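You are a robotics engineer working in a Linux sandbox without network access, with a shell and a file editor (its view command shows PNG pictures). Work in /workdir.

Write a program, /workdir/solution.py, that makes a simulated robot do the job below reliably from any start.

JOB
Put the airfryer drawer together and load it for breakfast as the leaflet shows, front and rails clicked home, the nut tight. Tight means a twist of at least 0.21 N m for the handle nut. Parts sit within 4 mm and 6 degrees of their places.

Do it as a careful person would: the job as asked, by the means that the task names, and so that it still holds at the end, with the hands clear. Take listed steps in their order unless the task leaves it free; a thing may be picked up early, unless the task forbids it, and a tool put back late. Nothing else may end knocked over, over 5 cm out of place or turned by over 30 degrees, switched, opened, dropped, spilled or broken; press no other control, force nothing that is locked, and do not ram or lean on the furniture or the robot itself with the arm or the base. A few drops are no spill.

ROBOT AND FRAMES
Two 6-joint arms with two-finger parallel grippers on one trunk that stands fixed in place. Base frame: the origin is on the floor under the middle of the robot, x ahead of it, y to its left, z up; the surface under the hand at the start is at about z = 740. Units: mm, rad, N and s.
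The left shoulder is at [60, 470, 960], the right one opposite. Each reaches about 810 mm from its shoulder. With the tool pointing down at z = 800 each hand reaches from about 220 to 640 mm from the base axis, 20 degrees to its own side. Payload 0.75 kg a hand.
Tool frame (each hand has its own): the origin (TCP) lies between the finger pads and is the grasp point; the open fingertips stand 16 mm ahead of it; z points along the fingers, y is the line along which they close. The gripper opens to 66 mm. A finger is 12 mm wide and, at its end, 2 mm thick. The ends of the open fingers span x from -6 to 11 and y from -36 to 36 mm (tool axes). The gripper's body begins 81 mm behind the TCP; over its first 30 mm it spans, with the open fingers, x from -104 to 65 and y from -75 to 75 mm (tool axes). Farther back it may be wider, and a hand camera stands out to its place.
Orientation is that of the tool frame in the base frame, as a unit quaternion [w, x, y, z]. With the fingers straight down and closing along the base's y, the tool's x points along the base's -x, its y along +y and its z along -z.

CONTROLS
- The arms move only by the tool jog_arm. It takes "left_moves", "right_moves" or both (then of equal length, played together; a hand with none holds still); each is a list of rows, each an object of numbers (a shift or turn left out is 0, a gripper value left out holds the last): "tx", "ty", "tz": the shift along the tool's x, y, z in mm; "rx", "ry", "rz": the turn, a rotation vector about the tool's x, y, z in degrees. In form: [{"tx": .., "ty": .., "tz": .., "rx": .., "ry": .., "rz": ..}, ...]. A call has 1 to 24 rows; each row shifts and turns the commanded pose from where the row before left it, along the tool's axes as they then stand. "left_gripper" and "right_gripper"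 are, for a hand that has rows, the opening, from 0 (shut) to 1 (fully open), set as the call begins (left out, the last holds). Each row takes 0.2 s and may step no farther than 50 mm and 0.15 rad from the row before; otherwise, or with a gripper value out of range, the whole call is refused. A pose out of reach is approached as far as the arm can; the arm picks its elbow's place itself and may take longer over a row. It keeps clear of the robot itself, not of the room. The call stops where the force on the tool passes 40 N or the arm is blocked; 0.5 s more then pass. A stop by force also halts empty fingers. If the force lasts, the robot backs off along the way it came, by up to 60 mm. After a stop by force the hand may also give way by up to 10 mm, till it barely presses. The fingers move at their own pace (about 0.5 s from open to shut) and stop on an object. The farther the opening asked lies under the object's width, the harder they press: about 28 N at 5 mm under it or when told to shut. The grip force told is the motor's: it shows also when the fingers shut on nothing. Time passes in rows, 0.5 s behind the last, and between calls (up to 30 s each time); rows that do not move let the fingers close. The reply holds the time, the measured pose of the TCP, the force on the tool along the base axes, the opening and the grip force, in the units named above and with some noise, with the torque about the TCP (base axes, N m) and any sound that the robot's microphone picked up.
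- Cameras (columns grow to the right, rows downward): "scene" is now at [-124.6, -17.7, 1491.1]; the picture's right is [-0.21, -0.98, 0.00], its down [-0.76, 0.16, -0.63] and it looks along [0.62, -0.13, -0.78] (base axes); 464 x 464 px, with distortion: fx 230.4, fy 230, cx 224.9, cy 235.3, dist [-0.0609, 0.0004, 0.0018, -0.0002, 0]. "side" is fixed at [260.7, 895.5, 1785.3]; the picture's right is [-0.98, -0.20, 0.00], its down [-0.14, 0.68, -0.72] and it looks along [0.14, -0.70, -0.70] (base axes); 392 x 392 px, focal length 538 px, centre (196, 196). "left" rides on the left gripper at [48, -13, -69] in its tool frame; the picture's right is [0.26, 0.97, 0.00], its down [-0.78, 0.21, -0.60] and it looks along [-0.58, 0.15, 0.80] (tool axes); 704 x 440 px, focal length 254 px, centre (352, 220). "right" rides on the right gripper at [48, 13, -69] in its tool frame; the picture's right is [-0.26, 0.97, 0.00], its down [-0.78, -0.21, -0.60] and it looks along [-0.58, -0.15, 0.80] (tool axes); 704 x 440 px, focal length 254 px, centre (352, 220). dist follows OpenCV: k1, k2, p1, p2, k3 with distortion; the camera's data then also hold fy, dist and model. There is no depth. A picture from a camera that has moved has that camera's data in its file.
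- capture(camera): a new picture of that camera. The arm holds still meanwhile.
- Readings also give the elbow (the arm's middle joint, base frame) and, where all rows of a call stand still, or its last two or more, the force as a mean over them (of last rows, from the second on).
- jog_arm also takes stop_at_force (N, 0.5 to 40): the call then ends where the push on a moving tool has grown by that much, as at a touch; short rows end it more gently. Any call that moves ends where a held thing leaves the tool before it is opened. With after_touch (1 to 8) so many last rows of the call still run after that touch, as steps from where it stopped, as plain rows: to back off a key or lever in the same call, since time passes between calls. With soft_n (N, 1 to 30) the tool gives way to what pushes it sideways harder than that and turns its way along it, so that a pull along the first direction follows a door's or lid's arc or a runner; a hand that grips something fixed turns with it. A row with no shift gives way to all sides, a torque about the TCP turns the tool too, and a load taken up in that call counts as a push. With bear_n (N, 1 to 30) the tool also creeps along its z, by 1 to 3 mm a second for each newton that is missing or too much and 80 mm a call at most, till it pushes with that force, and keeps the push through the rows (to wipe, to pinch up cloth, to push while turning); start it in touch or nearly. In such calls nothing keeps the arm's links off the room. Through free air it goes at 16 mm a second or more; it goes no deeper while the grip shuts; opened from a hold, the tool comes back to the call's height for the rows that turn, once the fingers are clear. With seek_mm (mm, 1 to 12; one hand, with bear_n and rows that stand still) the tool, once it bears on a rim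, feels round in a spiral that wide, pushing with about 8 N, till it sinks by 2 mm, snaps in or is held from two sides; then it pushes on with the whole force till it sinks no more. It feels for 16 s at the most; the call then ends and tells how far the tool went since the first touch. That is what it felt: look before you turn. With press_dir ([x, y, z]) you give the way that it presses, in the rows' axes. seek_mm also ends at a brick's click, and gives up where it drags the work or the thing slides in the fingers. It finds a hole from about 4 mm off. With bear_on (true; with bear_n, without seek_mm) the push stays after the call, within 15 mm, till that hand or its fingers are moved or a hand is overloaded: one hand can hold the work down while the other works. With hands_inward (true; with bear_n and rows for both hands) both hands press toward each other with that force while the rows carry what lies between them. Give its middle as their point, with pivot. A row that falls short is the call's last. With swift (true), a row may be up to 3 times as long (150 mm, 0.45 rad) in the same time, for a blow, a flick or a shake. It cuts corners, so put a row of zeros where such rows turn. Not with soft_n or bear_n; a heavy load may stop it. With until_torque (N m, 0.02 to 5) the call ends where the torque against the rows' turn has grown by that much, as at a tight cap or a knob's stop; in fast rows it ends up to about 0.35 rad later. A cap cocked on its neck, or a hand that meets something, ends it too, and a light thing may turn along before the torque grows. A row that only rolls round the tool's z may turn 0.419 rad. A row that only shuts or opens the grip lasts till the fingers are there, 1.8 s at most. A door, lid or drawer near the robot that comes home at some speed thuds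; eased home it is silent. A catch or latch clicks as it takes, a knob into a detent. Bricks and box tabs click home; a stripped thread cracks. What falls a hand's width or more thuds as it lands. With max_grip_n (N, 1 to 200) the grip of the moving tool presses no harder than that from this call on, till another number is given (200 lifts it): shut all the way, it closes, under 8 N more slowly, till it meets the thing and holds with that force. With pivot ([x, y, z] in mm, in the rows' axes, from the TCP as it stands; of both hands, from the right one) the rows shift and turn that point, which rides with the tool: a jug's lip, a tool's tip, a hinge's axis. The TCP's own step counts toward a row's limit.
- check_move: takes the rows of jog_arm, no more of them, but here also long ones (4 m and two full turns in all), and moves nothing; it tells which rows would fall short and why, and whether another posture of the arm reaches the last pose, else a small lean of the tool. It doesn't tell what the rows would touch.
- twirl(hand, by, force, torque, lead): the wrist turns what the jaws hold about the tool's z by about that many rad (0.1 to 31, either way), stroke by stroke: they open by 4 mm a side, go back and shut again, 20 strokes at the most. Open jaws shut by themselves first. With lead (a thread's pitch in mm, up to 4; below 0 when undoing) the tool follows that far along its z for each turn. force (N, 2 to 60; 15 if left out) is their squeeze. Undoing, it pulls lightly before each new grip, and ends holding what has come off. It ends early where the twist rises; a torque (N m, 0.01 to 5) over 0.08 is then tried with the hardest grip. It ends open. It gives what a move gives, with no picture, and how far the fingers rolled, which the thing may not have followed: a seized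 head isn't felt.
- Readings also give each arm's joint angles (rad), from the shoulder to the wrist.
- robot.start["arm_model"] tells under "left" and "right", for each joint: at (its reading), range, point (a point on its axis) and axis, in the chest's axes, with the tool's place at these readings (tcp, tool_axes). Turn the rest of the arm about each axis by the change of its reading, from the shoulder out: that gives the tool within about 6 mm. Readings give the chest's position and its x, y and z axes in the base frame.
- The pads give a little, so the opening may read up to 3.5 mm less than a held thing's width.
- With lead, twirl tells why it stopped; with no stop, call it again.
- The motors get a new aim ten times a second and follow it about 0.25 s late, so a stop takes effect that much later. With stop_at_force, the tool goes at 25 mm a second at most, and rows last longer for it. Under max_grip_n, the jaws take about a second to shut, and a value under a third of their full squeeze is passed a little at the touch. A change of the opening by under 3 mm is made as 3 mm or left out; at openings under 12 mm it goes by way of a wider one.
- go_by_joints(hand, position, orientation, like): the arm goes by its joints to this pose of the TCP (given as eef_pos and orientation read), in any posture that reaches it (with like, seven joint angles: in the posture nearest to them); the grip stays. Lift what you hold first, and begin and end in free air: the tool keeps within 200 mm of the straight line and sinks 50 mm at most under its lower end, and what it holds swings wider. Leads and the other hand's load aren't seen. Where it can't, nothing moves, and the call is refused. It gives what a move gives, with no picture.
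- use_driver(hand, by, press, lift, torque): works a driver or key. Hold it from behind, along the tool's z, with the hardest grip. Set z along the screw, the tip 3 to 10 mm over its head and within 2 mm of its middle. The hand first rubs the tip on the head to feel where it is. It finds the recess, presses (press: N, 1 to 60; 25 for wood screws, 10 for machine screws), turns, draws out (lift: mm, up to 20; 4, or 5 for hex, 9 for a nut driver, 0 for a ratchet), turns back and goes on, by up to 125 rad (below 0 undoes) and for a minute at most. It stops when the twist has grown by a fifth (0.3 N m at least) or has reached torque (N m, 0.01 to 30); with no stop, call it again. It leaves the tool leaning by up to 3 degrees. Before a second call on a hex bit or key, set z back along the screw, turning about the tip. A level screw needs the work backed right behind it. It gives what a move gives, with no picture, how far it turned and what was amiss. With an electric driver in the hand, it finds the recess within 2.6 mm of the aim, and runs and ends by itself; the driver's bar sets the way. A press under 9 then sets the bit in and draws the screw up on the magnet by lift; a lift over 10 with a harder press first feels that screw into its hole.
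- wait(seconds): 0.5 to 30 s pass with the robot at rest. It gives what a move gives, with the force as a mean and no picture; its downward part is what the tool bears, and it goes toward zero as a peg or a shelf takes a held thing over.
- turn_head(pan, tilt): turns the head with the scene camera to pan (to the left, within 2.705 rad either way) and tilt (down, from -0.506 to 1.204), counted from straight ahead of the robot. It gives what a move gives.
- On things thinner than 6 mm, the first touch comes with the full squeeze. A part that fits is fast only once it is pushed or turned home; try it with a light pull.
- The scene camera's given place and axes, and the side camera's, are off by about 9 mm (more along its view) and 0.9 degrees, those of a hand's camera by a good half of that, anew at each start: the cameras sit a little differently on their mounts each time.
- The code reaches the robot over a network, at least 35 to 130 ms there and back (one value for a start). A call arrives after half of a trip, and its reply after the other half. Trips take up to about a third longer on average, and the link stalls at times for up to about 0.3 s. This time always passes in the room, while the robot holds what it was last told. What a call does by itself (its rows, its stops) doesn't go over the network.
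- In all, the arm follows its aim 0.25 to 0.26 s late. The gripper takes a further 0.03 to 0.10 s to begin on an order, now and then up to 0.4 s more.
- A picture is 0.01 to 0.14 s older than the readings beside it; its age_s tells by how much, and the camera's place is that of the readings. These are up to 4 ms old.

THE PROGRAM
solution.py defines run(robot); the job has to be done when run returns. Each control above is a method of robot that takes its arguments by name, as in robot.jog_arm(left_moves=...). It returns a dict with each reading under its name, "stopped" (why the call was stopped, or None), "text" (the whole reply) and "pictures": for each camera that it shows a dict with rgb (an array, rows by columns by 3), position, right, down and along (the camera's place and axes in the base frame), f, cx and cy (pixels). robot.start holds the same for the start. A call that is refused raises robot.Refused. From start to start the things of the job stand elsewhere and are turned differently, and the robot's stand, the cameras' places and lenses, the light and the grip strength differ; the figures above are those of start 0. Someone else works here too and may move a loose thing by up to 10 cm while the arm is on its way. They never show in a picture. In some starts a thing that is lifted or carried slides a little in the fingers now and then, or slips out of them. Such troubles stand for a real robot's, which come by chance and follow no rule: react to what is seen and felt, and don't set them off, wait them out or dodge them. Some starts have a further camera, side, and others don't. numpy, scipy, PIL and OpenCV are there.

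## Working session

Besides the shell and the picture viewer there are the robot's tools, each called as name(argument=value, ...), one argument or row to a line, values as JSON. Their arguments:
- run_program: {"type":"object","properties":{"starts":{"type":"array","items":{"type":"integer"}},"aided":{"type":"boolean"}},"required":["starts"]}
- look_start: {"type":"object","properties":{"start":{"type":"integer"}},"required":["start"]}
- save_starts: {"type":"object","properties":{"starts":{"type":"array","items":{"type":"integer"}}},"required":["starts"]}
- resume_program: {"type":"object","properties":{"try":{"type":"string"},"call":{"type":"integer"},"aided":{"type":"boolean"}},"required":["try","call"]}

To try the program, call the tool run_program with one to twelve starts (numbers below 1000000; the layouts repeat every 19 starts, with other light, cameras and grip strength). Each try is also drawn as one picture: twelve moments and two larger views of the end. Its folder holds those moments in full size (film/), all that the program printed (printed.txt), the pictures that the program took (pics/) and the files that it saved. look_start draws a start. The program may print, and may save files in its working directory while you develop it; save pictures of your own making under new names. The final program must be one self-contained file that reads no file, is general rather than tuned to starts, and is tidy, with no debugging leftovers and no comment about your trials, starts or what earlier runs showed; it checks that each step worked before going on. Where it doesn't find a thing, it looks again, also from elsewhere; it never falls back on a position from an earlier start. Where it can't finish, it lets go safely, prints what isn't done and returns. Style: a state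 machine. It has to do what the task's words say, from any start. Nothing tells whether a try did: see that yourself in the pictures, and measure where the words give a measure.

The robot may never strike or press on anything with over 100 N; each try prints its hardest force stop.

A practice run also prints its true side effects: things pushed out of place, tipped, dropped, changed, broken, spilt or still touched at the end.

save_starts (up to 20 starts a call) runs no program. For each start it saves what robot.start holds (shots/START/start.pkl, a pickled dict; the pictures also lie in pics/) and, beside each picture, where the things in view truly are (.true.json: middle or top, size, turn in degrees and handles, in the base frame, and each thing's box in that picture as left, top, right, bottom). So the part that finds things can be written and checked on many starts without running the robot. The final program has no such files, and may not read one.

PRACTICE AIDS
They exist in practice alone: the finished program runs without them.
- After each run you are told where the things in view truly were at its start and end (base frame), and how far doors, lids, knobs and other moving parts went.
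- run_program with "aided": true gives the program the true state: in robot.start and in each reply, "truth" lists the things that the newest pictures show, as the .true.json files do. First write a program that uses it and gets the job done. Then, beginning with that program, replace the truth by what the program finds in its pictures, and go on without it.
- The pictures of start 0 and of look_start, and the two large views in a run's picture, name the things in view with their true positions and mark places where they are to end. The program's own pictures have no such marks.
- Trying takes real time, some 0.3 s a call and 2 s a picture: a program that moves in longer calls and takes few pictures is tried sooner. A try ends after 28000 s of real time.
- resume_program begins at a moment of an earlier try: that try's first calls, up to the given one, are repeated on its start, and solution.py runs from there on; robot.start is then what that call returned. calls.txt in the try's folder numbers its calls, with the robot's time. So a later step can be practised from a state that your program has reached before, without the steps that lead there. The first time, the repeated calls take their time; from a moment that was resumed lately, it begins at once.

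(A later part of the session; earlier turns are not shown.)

```bash
cd /workdir; ls; ls dev src; cat dev/stop.txt; cat dev/resume.txt; wc -l src/*.py; cat dev/build.py
```

```text
dev
pics
runs
shots
solution.py
src
start0
view
dev:
__pycache__
bears.py
build.py
clicks.py
col.py
crop.py
det0.py
det1.py
e1.py
ed.py
ends.py
ex.py
f.sh
falls.py
fin0.py
fin1.pkl
fin1.py
fit0.pkl
fit0.py
fit1.pkl
fit1.py
kin0.py
kin1.py
kin2.py
kin3.py
lay.py
leaf.py
lib.py
mkstate.py
nutlog.py
ov0.py
pall.sh
plan0.py
plot.py
resid.py
resid2.py
resume.txt
rl.py
seeks.py
servo0.py
servo1.py
servo2.py
servo3.py
shapes0.py
sheet.py
show.py
slips.py
stat0.py
stiff.py
stop.txt
t_body.py
t_collect.py
t_front.py
t_handle.py
t_log.py
t_nut.py
t_nut2.py
t_pan.py
t_servo.py
t_stair.py
tmp.py
tr.sh

src:
a_geom.py
b_shape.py
c_parts.py
d_arm.py
e_world.py
f_sight.py
g_world.py
h_find.py
i_move.py
j_grasp.py
k_plan.py
l_hands.py
m_job.py
job.troubles>=4 or job.world.front.seated
041_start200 125
   104 src/a_geom.py
   153 src/b_shape.py
   144 src/c_parts.py
   188 src/d_arm.py
   213 src/e_world.py
   222 src/f_sight.py
   109 src/g_world.py
   339 src/h_find.py
   154 src/i_move.py
    64 src/j_grasp.py
   330 src/k_plan.py
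   323 src/l_hands.py
   453 src/m_job.py
  2796 total
"""python3 dev/build.py [test]  -> solution.py (with dev/t_<test>.py appended)"""
import sys,glob
def source(): return '\n\n'.join(open(f).read() for f in sorted(glob.glob('/workdir/src/*.py')))
if __name__=='__main__':
    s=source()
    for a in sys.argv[1:]: s+='\n\n'+open(f'/workdir/dev/t_{a}.py').read()
    open('/workdir/solution.py','w').write(s);compile(s,'s','exec');print(s.count('\n'),'lines')
```

```bash
cd /workdir; cat dev/t_log.py; cat src/m_job.py
```

```text
import pickle,time,os,io,types,traceback
np.set_printoptions(precision=1,suppress=True,linewidth=170)
def _shared():
    S={('g',k):v for k,v in globals().items() if isinstance(v,(type,types.FunctionType)) and not k.startswith('_') and (getattr(v,'__module__',None)==Job.__module__)}
    for k,v in KINDS.items(): S['kind',k]=v;S['shape',k]=v.shape
    for k,v in GRASPS.items():
        for n,g in enumerate(v): S['grasp',k,n]=g
    return S
_S={}
def freeze(job):
    if not _S: _S.update({id(v):k for k,v in _shared().items()})
    f=io.BytesIO()
    class P(pickle.Pickler):
        def persistent_id(s,o):
            if o is job.world.rig.robot: return ('robot',)
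            if isinstance(o,Picture): return ('picture',)
            if isinstance(o,Spy): return ('spy',)
            return _S.get(id(o))
    P(f).dump(job);return f.getvalue()
def thaw(b,robot):
    S=_shared();S['robot',]=robot;S['picture',]=None;S['spy',]=None
    class U(pickle.Unpickler):
        def persistent_load(s,k): return S[tuple(k)]
    job=U(io.BytesIO(b)).load();vars(job.world.rig).pop('call',None)
    fresh=Job(robot)
    for a,b in [(job,fresh),(job.world,fresh.world),(job.world.rig,fresh.world.rig),*zip(job.world.rig.arms.values(),fresh.world.rig.arms.values()),*zip(job.workers.values(),fresh.workers.values()),*zip(job.workers,fresh.workers),*zip([job.world.board]+job.world.parts,[fresh.world.board]+fresh.world.parts)]:
        for k,v in vars(b).items():
            if k not in vars(a): setattr(a,k,v)
    for a,b in zip(job.world.leaflet,fresh.world.leaflet):
        for k,v in vars(b.seat).items():
            if k not in('base','costs') and (k!='local' or np.abs(a.seat.local-v).max()<3): setattr(a.seat,k,v)
    for w in job.workers.values(): w.picture=w.hand.camera.picture=Picture(dict(rgb=np.zeros((440,704,3),np.uint8),f=254.,cx=352,cy=220),w.hand.camera)
    return job
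TN={'pan':'fryer pan','front':'drawer front','handle':'drawer handle','nut':'handle nut','plate':'crisper plate','teal mould':'teal egg mould','orange mould':'orange egg mould','rail':'notched rail','spit':'sausage spit','board':'white kitchen board'}
def versus(t,truth):
    c=apply(t.T,t.shape.centre);o=[x for x in truth if x['name']==TN[t.name]]
    if not o: return None,None
    x=min(o,key=lambda x:np.linalg.norm(c-x['centre']));return c-x['centre'],x
def rel(a,b):
    T=inv(b)@a;return f'{T[:3,3]} rot{rotvec(T[:3,:3])/DEG}'
def shares(m): return ' '.join(f'{t.name.split()[-1]}:{v.share:.2f}/{v.amount:.0f}' for t,v in m.seen.items() if v.amount>25 or t is m.hand.held)
class Spy:
    """Logs every call, with the state before it."""
    def __init__(s,job,first=0):
        rig=job.world.rig
        s.job,s.n,s.call,s.f,s.t,s.last=job,first,rig.call,open('log.pk','wb'),open('trace.txt','w'),{};rig.call=s
        pickle.dump((first,'start',{},{k:v for k,v in rig.robot.start.items() if k!='pictures'},None),s.f)
    def say(s,*a): print(f'[{s.n}]',*a,file=s.t,flush=True)
    def __call__(s,control,**a):
        S=freeze(s.job) if control=='capture' else None
        r=s.call(control,**a);s.n+=1
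        q=dict(r)
        if control!='capture': q.pop('pictures',None)
        else: q['pictures']={k:dict(v,rgb=cv2.imencode('.png',np.asarray(v['rgb']),[cv2.IMWRITE_PNG_COMPRESSION,1])[1]) for k,v in r['pictures'].items()}
        pickle.dump((s.n,control,a,q,S),s.f);s.f.flush();s.last=r
        if control=='capture': s.cap=r
        if 'clock' in r: s.clock=r['clock']
        if r.get('stopped') or r.get('heard'): s.say(f'   {control}: {str(r.get("stopped"))[:110]} {r.get("heard") or ""}')
        if 'the right tool went since the first touch' in r or 'the left tool went since the first touch' in r: s.say('   seek',[v for k,v in r.items() if 'first touch' in k])
        return r
def tell_plan(p):
    return f"{p.part.name} cost {p.cost:.1f} {p.hand.arm.side} tilt {p.grasp.tilt} at {p.grasp.point}"+(f" > {p.second.tilt}" if p.second else '')+(' final' if p.final else f' to {p.target[:2,3]}')
def instrument(spy):
    def after(cls,name,f):
        old=getattr(cls,name)
        def new(self,*a,**k):
            r=old(self,*a,**k);f(self,r,*a,**k);return r
        setattr(cls,name,new)
    def look(m,r,*a,**k):
        if spy.job.state.__name__ in('run_down','pull_up') and m.share(m.world.nut)>.55: return
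        h=m.hand.held or m.mate.hand.held;extra=''
        if h and h.seat and apart(h.T,h.seat.T)<130: extra=' seat '+rel(h.T,h.seat.T)
        if m.hand.held: extra+=f' grip {rel(m.hand.T,h.T@m.hand.grasp.T)} w{m.arm.width:.1f}'
        spy.say(f'  look {m.arm.side[0]}',shares(m),extra)
    after(Worker,'look',look)
    def closed(m,r,part,grasp):
        spy.say(f'  closed {m.arm.width:.1f}',rel(m.hand.T,part.T@grasp.T))
    after(Worker,'close_on',closed)
    def stroked(m,r,way,firm):
        if firm: spy.say(f'  firm {r:.2f} height {m.world.nut.seat.height(m.world.nut):.1f} handle {yaw_of(m.world.handle.local)/DEG:.1f}')
    after(Worker,'stroke',stroked)
    low=Worker.lower
    def lower(m,T):
        low(m,T);p=m.hand.held;d=(inv(p.seat.T)@p.T)[:3,3];g=(inv(p.seat.T)@T)[:3,3]
        if np.hypot(*g[:2])<20: vars(spy).setdefault('steps',[]).append(f'{g[2]:.0f}:{d[0]-g[0]:.1f},{d[1]-g[1]:.1f},{d[2]-g[2]:.1f}')
    Worker.lower=lower
    tch=Worker.touched
    def touched(m,share):
        if getattr(spy,'steps',None): spy.say('  sink',' '.join(spy.steps));spy.steps=[]
        tch(m,share)
    Worker.touched=touched
    old=globals()['vagueness']
    def vag(world,picture,part,base):
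        v=old(world,picture,part,base)
        if picture.camera.parent.held: spy.say(f'  vagueness {v:.2f}')
        return v
    globals()['vagueness']=vag
PLACES={'drawer front':[(121.3,0,52,0)],'drawer handle':[(168.5,0,64,0)],'handle nut':[(133,0,81,None)],'crisper plate':[(0,0,28.5,180)],'teal egg mould':[(-45,36,23.5,None),(45,-36,23.5,None)],'orange egg mould':[(45,36,23.5,None),(-45,-36,23.5,None)],'notched rail':[(0,78.5,79,180),(0,-78.5,79,180)],'sausage spit':[(x,-4.5,84,0) for x in(-60,-20,20,60)]}
def judge_truth(truth):
    pan=[t for t in truth if t['name']=='fryer pan']
    if not pan: return 'no pan'
    P=pose(np.array(pan[0]['centre'])-[0,0,41],rz(pan[0]['yaw']*DEG))@pose((-11.5,0,0));out=[];n=0;worst=0
    for t in truth:
        if t['name'] in PLACES:
            c=apply(inv(P),t['centre']);p=min(PLACES[t['name']],key=lambda p:np.linalg.norm(c-p[:3]));d=c-p[:3];n+=1
            dy=0 if p[3] is None else wrap(t['yaw']-pan[0]['yaw'],p[3] or 360);tl=t['tilt']*('spit' not in t['name']);worst=max(worst,np.linalg.norm(d))
            if np.linalg.norm(d)>2.9 or abs(dy)>4 or tl>3: out.append(f"{t['name'].split()[-1]}{np.round(d).astype(int)}y{dy:.0f}t{tl}")
    return f'{n}/14 seen, worst {worst:.1f} '+' '.join(out[:5])
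def run(robot):
    n=0;until=None
    if robot.start.get('clock',0)>1:
        tag,n=open('/workdir/dev/resume.txt').read().split()[:2];n=int(n)
        job=thaw(open(f'/workdir/runs/{tag}/state_{n}.pk','rb').read(),robot)
        try_seats(job.world);job.troubles=0
        for a in job.world.rig.arms.values():
            if a.side+'_eef_pos' in robot.start: a.read(robot.start)
    else: job=Job(robot)
    spy=Spy(job,n);instrument(spy);t0=time.time();stop=open('/workdir/dev/stop.txt').read().strip() if os.path.exists('/workdir/dev/stop.txt') else ''
    while job.state:
        name=job.state.__name__;before=job.troubles
        if not os.path.exists(f'state_{spy.n}.pk'): open(f'state_{spy.n}.pk','wb').write(freeze(job))
        if name not in('decide','deliver','run_down','pull_up'): spy.say(f'== {name}',tell_plan(job.plan) if name in('fetch',) else job.wanted().name if name=='search' else job.plan.part.name if name in('fit_in','set_down','hand_over','set_right') else '',f'({getattr(spy,"clock",0):.0f} s, real {time.time()-t0:.0f}, cpu {time.process_time():.0f})')
        if stop and eval(stop): break
        if os.path.exists('/workdir/dev/exp.py'):
            G=dict(globals());exec(open('/workdir/dev/exp.py').read(),G)
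            if G['when'](job,name,spy):
                try: G['experiment'](job,spy)
                except Exception: print(traceback.format_exc()[-700:])
                break
        try:
            out=io.StringIO()
            with contextlib.redirect_stdout(out): job.step()
            if out.getvalue(): spy.say('!!',out.getvalue().strip());print(f'[{spy.n}]',out.getvalue().strip()[:90])
        except Exception: spy.say(traceback.format_exc());print(traceback.format_exc()[-700:]);break
        if name=='check' or name=='inspect':
            for p in ([job.plan.part] if name=='check' else job.world.leaflet): spy.say('  sits',p.name,rel(p.T,p.seat.T))
    r=job.world.rig.call('capture',camera='scene')
    if 'truth' in r: print('JUDGE',judge_truth(r['truth']));spy.say('JUDGE',judge_truth(r['truth']))
    open('state_end.pk','wb').write(freeze(job))
    print(f'calls {spy.n} clock {getattr(spy,"clock",0):.0f} real {time.time()-t0:.0f} cpu {time.process_time():.0f} troubles {job.troubles}')
# ---------------------------------------------------------------- the job

SURVEY = ((130, -10, 460), (330, -20, 340), (90, -90, 330), (90, 90, 360))
MOST_STEPS, MOST_TROUBLES, MOST_SEARCHES, MOST_MISSES, MOST_PECKS, MOST_DRAGS = 900, 50, 6, 2, 4, 8
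MOST_STROKES, MOST_STRAIGHTENINGS, ASKEW = 180, 2, 3.8 * DEG


class Job:
    """The job as a state machine: each state is a method that does one step, checks it, and names the next."""

    def __init__(self, robot):
        self.world = World(robot)
        left, right = (Worker(self.world, hand) for hand in self.world.hands.values())
        left.mate, right.mate = right, left
        self.workers = {left.hand: left, right.hand: right}
        self.state, self.plan, self.way, self.fixed, self.arranged = self.get_ready, None, None, [self.world.board], False
        self.active, self.nut_way, self.twists = None, 0, []
        self.steps = self.troubles = self.surveys = self.drags = self.pecks = self.strokes = self.straightenings = self.inspections = 0

    def step(self):
        self.steps += 1
        try:
            self.state = self.state()
        except Trouble as trouble:
            self.troubles += 1
            print(f'{self.state.__name__}: {trouble}')
            self.state = self.recover
        if self.state and (self.steps > MOST_STEPS or self.troubles > MOST_TROUBLES):
            self.state = self.finish

    @property
    def holder(self):
        return next((worker for worker in self.workers.values() if worker.hand.held), None)

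    def nearest(self, place):
        """The hands that hold nothing, the one nearer to a place first."""
        free = [worker for worker in self.workers.values() if not worker.hand.held]
        return sorted(free, key=lambda worker: np.linalg.norm(worker.arm.shoulder - place))

    def loose_parts(self):
        return [part for part in self.world.parts if part.parent is None]

    # finding the parts

    def get_ready(self):
        """Takes the hands aside, and lets each camera learn its place from the fingers."""
        world = self.world
        try_seats(world)
        for worker in self.workers.values():
            worker.park()
        for hand in world.hands.values():
            for width, fitter, subject in ((30., acquire, world), (OPEN, fit, world.known)):
                hand.arm.grip(width)
                fitter(subject, world.take(hand), {hand: finger_edges(hand.arm.width, hand.camera.local[:3, 3])})
        picture = world.take()
        find_board(world, picture)
        take_stock(world, picture, [world.pan, world.front, world.nut, *world.moulds, *world.spits])
        return self.survey

    def survey(self):
        """Each hand looks over its half of the board, from other places each time."""
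        world = self.world
        scatter, self.surveys = min(90., 45. * self.surveys), self.surveys + 1
        for worker in self.nearest(CENTRE):
            worker.mate.park()
            for x, y, distance in SURVEY:
                B, (dx, dy) = world.board.T, world.rng.uniform(-scatter, scatter, 2)
                if worker.face(apply(B, (worker.arm.sign * x + dx, y + dy, 10)), distance, (90, 78, 66, 54), B[:3, 0]):
                    take_stock(world, world.take(worker.hand), self.loose_parts())
        return self.find_ledge if world.pan.found else self.decide

    def find_ledge(self):
        """Looks down beside the ends of the pan until it is plain which of them has the ledge."""
        world = self.world
        for end in (150, -150, 200, -200):
            if world.pan.votes >= 2:
                break
            place = apply(world.pan.T, (end, 0, 10))
            worker = self.nearest(place)[0]
            worker.mate.park()
            if worker.face(place, 300):
                take_stock(world, world.take(worker.hand), [])
        return self.decide

    def search(self):
        """Looks for a part where it was last, with one hand and then the other, and else all over the board."""
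        world, part = self.world, self.wanted()
        part.searches += 1
        workers = self.nearest(part.middle)
        if part.best is None or part.searches > len(workers):
            part.found = part.doubted = False
            return self.survey
        worker, place = workers[part.searches - 1], np.r_[part.middle[:2], BOARD_TOP + 20]
        worker.mate.park()
        if worker.face(place, 240 + part.shape.radius, (90, 78, 66, 54)):
            worker.look()
            take_white(world, worker.picture)
            part.doubted = False
            share = worker.share(part)
            part.found = bool(find(world, worker.picture, part, place, 220, max(FAIR, share + .02))) or share > FAIR
            if not part.found and part.seat and np.linalg.norm((place - part.seat.T[:3, 3])[:2]) < 100:
                try_poses(world, worker.picture, part, [part.seat.T], doubt=lambda *_: spread(3., 2.), parent=part.seat.base, plain=.3)
        return self.decide

    def wanted(self):
        """A part that has to be looked for: one that isn't needed yet is sought less long."""
        for part in self.world.parts:
            if part.found and not part.doubted:
                part.searches = 0
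            elif part.searches < (MOST_SEARCHES if part in (self.world.pan, self.next_part()) else 3):
                return part
        return None

    def next_part(self):
        return next((part for part in self.world.leaflet if not part.seated), None)

    # choosing the next step

    def decide(self):
        world, part, self.active = self.world, self.next_part(), None
        if self.wanted():
            return self.search
        if not world.pan.found:
            return self.finish
        if self.holder:
            return self.think_again
        if not self.arranged:
            return self.arrange
        if world.nut.seated and not world.nut_tight and self.strokes < MOST_STROKES:
            return self.reach_nut
        if part is None:
            return self.inspect
        if not part.found:
            return self.finish
        self.plan = plan_fitting(world, part) or plan_making_room(world, part)
        if self.plan is None:
            self.arranged = False
            raise Trouble(f'there is no way to put the {part.name} in')
        return self.fetch

    def think_again(self):
        """Plans anew for a part that is still held after some trouble; if it keeps missing, it is taken afresh."""
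        world, part = self.world, self.holder.hand.held
        fitting = self.arranged and part is self.next_part() and part.misses < MOST_MISSES
        self.plan = plan_fitting(world, part) if fitting else None
        self.plan = self.plan or plan_clearing(world, part, [world.pan.T] if self.arranged else self.way)
        if self.plan is None:
            raise Trouble(f'there is no place for the {part.name}')
        return self.deliver

    def arrange(self):
        """Clears the way of the pan, and drags it to where both hands can work in it."""
        self.way, blockers = plan_drag(self.world, self.fixed)
        if blockers:
            self.plan = plan_clearing(self.world, blockers[0], self.way) if blockers[0].detours < 3 else None
            if self.plan is None:
                self.fixed.append(blockers[0])
            return self.fetch if self.plan else self.arrange
        if len(self.way) > 1 and self.drags < MOST_DRAGS:
            return self.drag
        self.arranged = True
        self.world.share_out()
        return self.decide

    def drag(self):
        pan = self.world.pan
        hand, grasp, poses = plan_pull(self.world, self.way)
        worker = self.active = self.workers[hand]
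        worker.mate.park()
        self.drags += 1
        if worker.approach(pan, grasp, pan.T) and not self.wanted():
            worker.close_on(pan, grasp)
            worker.drag(poses)
            worker.put_down()
            pan.doubted = True
        return self.decide

    # taking a part to its place

    def fetch(self):
        plan, worker = self.plan, self.workers[self.plan.hand]
        worker.mate.park()
        if not worker.approach(plan.part, plan.grasp, plan.start):
            return self.decide
        self.active = worker
        part, seat = plan.part, plan.part.seat
        nearly_home = plan.final and not plan.second and part.parent and apart(part.T, seat.T) < 12 and seat.height(part) < 4.5
        worker.close_on(part, plan.grasp)
        self.world.rig.clicked = False
        if nearly_home and seat.push:
            worker.mate.watch(part, seat.base)
            worker.look_both()
            return self.push_home
        if nearly_home and not seat.feel:
            return self.set_right
        worker.rise()
        return self.deliver

    def deliver(self):
        self.active = self.holder
        return self.hand_over if self.plan.second else self.fit_in if self.plan.final else self.set_down

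    def hand_over(self):
        plan, giver = self.plan, self.holder
        taker = giver.mate
        taker.park()
        giver.carry(plan.meeting)
        self.active = taker
        taker.approach(plan.part, plan.second, plan.part.T)
        taker.close_on(plan.part, plan.second)
        giver.arm.grip(giver.hand.grasp.opening)
        giver.hand.held = giver.hand.grasp = plan.second = None
        plan.hand = taker.hand
        giver.withdraw(45.)
        giver.park()
        taker.check_hold()
        return self.deliver

    def set_down(self):
        """The front is top-heavy toward its boss, so it is set down leaning a little the other way."""
        worker, part = self.holder, self.plan.part
        target = self.plan.target @ pose(R=ry(-2 * DEG * (part is self.world.front)))
        worker.carry(lifted(target, 25))
        worker.line_up(lambda: lifted(target, 10), 3., 2)
        worker.lower(lifted(target, -1.5))
        worker.put_down()
        part.detours, part.misses = part.detours + 1, 0
        worker.spot(part)
        return self.decide

    def fit_in(self):
        """Brings the held part over its seat, with the other hand's camera on it where its own doesn't show enough."""
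        world, worker, part = self.world, self.holder, self.plan.part
        seat = part.seat
        part.misses += 1
        if worker.reaches_seat():
            worker.carry(seat.T @ seat.waiting)
        if not worker.reaches_seat():
            part.misses = MOST_MISSES
            raise Trouble(f'the seat is out of reach as the {part.name} is held')
        if part is world.front or vagueness(world, worker.picture, part, seat.base) > seat.play + .1:
            worker.mate.watch(part, seat.base)
            worker.look_both()
        if world.pan.doubted:
            raise Trouble('the pan is not where it was')
        self.pecks = 0
        return self.insert

    def insert(self):
        """Lines the part up and lowers it into its seat. If it is held up, it tries again, and at last feels for the way in."""
        worker, part = self.holder, self.plan.part
        seat = part.seat
        self.pecks += 1
        for height in np.arange(seat.entry + 5, 20, -25) if seat.entry > 40 else (seat.entry + 5,):
            if worker.line_up(lambda: lifted(seat.T, height), seat.play) > 4:
                raise Trouble(f'the {part.name} does not come into line with its seat')
        self.world.rig.clicked = False
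        worker.sink()
        if seat.height(part) > seat.caught and seat.feel and self.pecks > 1:
            worker.press(seat.push or 6., seek_mm=seat.feel)
        if seat.height(part) < seat.caught:
            return self.push_home if seat.push else self.release
        if self.pecks >= MOST_PECKS:
            raise Trouble(f'the {part.name} does not find the way into its seat')
        worker.advance(lifted(worker.hand.T, seat.entry + 4 - seat.height(part)), 4.)
        return self.insert

    def push_home(self):
        """Presses the part until it clicks. If no click is heard, a light pull tells whether it is fast all the same.
        The fingers would slide on a rail's sides in a harder push; for that it is taken anew by its comb."""
        world, worker, part = self.world, self.holder, self.plan.part
        bears = worker.hand.grasp.bears
        sliding = part in world.rails and not bears
        for harder in (0.,) if sliding else (0., 3., 5.):
            for _ in range(1 + sliding):
                if not world.rig.clicked and worker.perched():
                    worker.edge_over()
            if not world.rig.clicked:
                worker.press(part.seat.push + harder + 6 * bears)
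        if not world.rig.clicked and sliding and not worker.perched():
            part.seat.costs = part.seat.costs + [8 * (not grasp.bears) for grasp in GRASPS['rail']]
            return self.release
        part.fast = world.rig.clicked or (not sliding and worker.holds_fast())
        if not part.fast:
            raise Trouble(f'the {part.name} did not click home')
        return self.release

    def set_right(self):
        """Shifts a part that lies in its seat, but askew."""
        worker, part = self.holder, self.plan.part
        part.shifts += 1
        worker.check_hold()
        worker.line_up(lambda: lifted(part.seat.goal, 2.), 1.)
        worker.sink()
        return self.release

    def release(self):
        worker, part = self.holder, self.plan.part
        seat, T = part.seat, worker.let_go()
        local, sigma = (seat.local, spread(.3, .3)) if part.fast else (inv(seat.base.T) @ T, spread(1.5, 2.))
        if seat.base is self.world.front:
            local[:2, 3], sigma[:2] = seat.local[:2, 3], .5
        part.put(local, sigma, seat.base)
        worker.withdraw()
        return self.check

    def check(self):
        """Sees whether the part sits in its place, now that the hand is off it. The moulds may have shifted the plate."""
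        world, worker, part = self.world, self.workers[self.plan.hand], self.plan.part
        worker.look_both()
        if worker.share(part) < .5:
            worker.spot(part)
        part.seated = self.sits(part)
        if not part.seated:
            raise Trouble(f'the {part.name} does not sit in its place')
        if part in world.moulds and all(mould.seated for mould in world.moulds):
            world.plate.seated = False
            world.plate.seated = self.sits(world.plate)
        return self.decide

    def sits(self, part):
        """The handle droops until its nut is tight, and the nut begins above its place. The plate counts with its moulds."""
        world = self.world
        if part.seat.push:
            return part.fast
        part.turn_like(part.seat.T)
        shift = part.middle - apply(part.seat.T, part.kind.middle)
        turn = np.linalg.norm(rotvec((inv(part.seat.T) @ part.T)[:3, :3])) / DEG
        if part in (world.handle, world.nut):
            return np.linalg.norm(shift) < 8 and turn < 12
        riders = [mould.middle - mould.seat.goal[:3, 3] for mould in world.moulds if mould.parent is part and mould.seated]
        limit = min(3.8, 2.4 + .5 * part.shifts + .6 * part.seated)
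        return max(np.hypot(*each[:2]) for each in [shift] + riders) < limit and abs(shift[2]) < 4.5 and turn < 5

    # the nut

    def reach_nut(self):
        """Puts the fingers of the hand that is best placed about the nut."""
        grips = nut_grips(self.world.nut.seat.T)
        options = [(cost, worker, way) for hand, worker in self.workers.items() for way, cost in enumerate(strain(hand, grips))]
        _, worker, way = min(options, key=lambda option: option[0])
        self.active, self.nut_way, self.twists = worker, way, []
        worker.mate.park()
        worker.arm.grip(NUT_OPENING)
        worker.travel(backed(worker.nut_grip(way), 45))
        worker.look()
        worker.come_to(backed(worker.nut_grip(way), 25), 1.)
        worker.advance(worker.nut_grip(way), 5.)
        return self.run_down

    def run_down(self):
        """Runs the nut down with light strokes; a firm one after every few tells whether it is down."""
        worker, way, nut = self.active, self.nut_way, self.world.nut
        worker.centre_on_nut(way)
        twists = [worker.stroke(way, firm) for firm in (False, False, False, False, True)]
        self.strokes += len(twists)
        down = nut.seat.height(nut) < -2.5 and (twists[-1] > .15 or np.median(twists) > .1)
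        if down and abs(yaw_of(self.world.handle.local)) > ASKEW and self.straightenings < MOST_STRAIGHTENINGS:
            return self.slacken
        return self.pull_up if down or self.strokes > MOST_STROKES - 40 else self.run_down

    def slacken(self):
        """Frees a handle that the nut has dragged askew."""
        self.straightenings += 1
        for _ in range(3):
            self.active.centre_on_nut(self.nut_way)
            self.active.stroke_back()
        self.active.withdraw()
        return self.straighten

    def straighten(self):
        handle = self.world.handle
        options = [(cost + grasp.cost, worker, grasp) for hand, worker in self.workers.items()
                   for cost, grasp in zip(takes(self.world, handle, hand)[0], GRASPS['handle']) if grasp in HANDLE_END]
        cost, worker, grasp = min(options, key=lambda option: option[0])
        if np.isfinite(cost):
            self.active = worker
            worker.mate.park()
            worker.approach(handle, grasp, handle.T)
            worker.draw_straight(grasp)
        return self.decide

    def pull_up(self):
        """Goes on with firm strokes until the nut has borne its twist in a row of them."""
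        worker, world = self.active, self.world
        worker.centre_on_nut(self.nut_way)
        self.twists.append(worker.stroke(self.nut_way, True))
        self.strokes += 1
        world.nut_tight = len(self.twists) >= 14 and np.median(self.twists[-7:]) > NUT_TIGHT
        if not world.nut_tight and self.strokes < MOST_STROKES:
            return self.pull_up
        worker.withdraw()
        return self.decide

    # the end, and trouble

    def inspect(self):
        """Looks over the loaded drawer from above, and takes up again what doesn't sit in its place."""
        world = self.world
        worker = self.nearest(world.pan.middle)[0]
        worker.mate.park()
        self.inspections += 1
        for spit in world.spits:
            spit.loosen(spread((1., 3., .5), .5))
        if worker.face(world.pan.middle, 300):
            worker.look(thorough=True)
            for part in (world.plate, *world.moulds, *world.spits):
                if part in worker.seen and worker.seen[part].amount > 25:
                    part.doubted = worker.share(part) < .4
                    part.seated = self.sits(part) and not part.doubted
        return self.decide if self.next_part() and self.inspections < 4 else self.finish

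    def recover(self):
        """Gets the hands clear of whatever they were at; a part that is still held stays so."""
        for worker in self.workers.values():
            if worker is self.active or (self.active and worker.watching):
                worker.hand.shunned.append(worker.hand.T)
        self.active = None
        for worker in self.workers.values():
            hand = worker.hand
            if hand.held is self.world.pan:
                worker.put_down()
                self.world.pan.doubted = True
            elif hand.held:
                worker.check_hold()
                worker.rise(or_leave=True)
            elif not self.world.clear(hand.bodies(), self.world.obstacles(but=[hand]), 25):
                worker.withdraw(50.)
        return self.decide

    def finish(self):
        """Sets down what is still held, takes the hands clear, and tells what isn't done."""
        world = self.world
        for worker in self.workers.values():
            if worker.hand.held:
                with contextlib.suppress(Trouble):
                    self.plan = plan_clearing(world, worker.hand.held, [world.pan.T])
                    if self.plan and not self.plan.second:
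                        self.set_down()
            with contextlib.suppress(Trouble):
                if worker.hand.held:
                    worker.feel_down()
                    worker.put_down()
                worker.park()
        left = [part.name for part in world.leaflet if not part.seated] + ['tightening the nut'] * (not world.nut_tight)
        print('Not done: ' + ', '.join(left) if left else 'The drawer is put together and loaded.')
        return None


def run(robot):
    job = Job(robot)
    while job.state:
        job.step()
```

```bash
cd /workdir; echo 'job.troubles>=9 or spy.n>2200' > dev/stop.txt; cat dev/ends.py; python3 dev/build.py log; ls dev/exp.py
```

```text
"""ends.py run : true end offsets by part, and the program's own"""
from lib import *
np.set_printoptions(precision=1)
def offsets(truth):
    pan=[t for t in truth if t['name']=='fryer pan'][0];items=[]
    P=pose(np.array(pan['centre'])-[0,0,41],rz(pan['yaw']*DEG))@pose((-11.5,0,0))
    for t in truth:
        if t['name'] in PLACES:
            c=apply(inv(P),t['centre']);p=min(PLACES[t['name']],key=lambda p:np.linalg.norm(c-p[:3]))
            items.append((t['name'].split()[-1],p,c,0 if p[3] is None else wrap(t['yaw']-pan['yaw'],p[3] or 360)))
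    fixed=[i for i in items if i[0] in('front','rail','nut') and np.linalg.norm(i[2]-i[1][:3])<5]
    A=np.array([i[1][:2] for i in fixed]+[(11.5,0)],float);B=np.array([i[2][:2] for i in fixed]+[(11.5,0)])
    a,b=A-A.mean(0),B-B.mean(0);th=np.sum(a[:,0]*b[:,1]-a[:,1]*b[:,0])/max(np.sum(a*a),1);Rz=rz(-th)[:2,:2]
    return [(n,np.r_[Rz@(c[:2]-B.mean(0))+A.mean(0)-p[:2],c[2]-p[2]],y-th/DEG) for n,p,c,y in items]
if __name__=='__main__':
  for d in sorted(glob.glob(f'/workdir/runs/{sys.argv[1]}*/log.pk')):
    tag=d.split('/')[-2];L=load(tag);tr=L[-1][3].get('truth')
    if not tr or L[-1][0]<900: continue
    O=offsets(tr);w=thaw(open(folder(tag)+'/state_end.pk','rb').read(),Replay.__new__(Replay).__class__(tag)).world
    g=lambda n:[o for o in O if o[0]==n]
    own=lambda p:(inv(p.seat.goal)@p.T)[:2,3]
    print(tag[-3:],'plate',*[f'{o[1][:2]}y{o[2]:.0f}' for o in g('plate')],'own',own(w.plate),'moulds',np.mean([o[1][:2] for o in g('mould')],0),f"max {max(np.linalg.norm(o[1]) for o in g('mould')):.1f}",'own',np.mean([own(m) for m in w.moulds],0),
      'handle',*[f'{np.linalg.norm(o[1]):.1f}y{o[2]:.1f}' for o in g('handle')],f'own {yaw_of(w.handle.local)/DEG:.1f}','spit y',np.array([o[1][1] for o in g('spit')]),'own',np.array([own(s)[1] for s in w.spits]).mean().round(1))
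2962 linesls: cannot access 'dev/exp.py': No such file or directory
```

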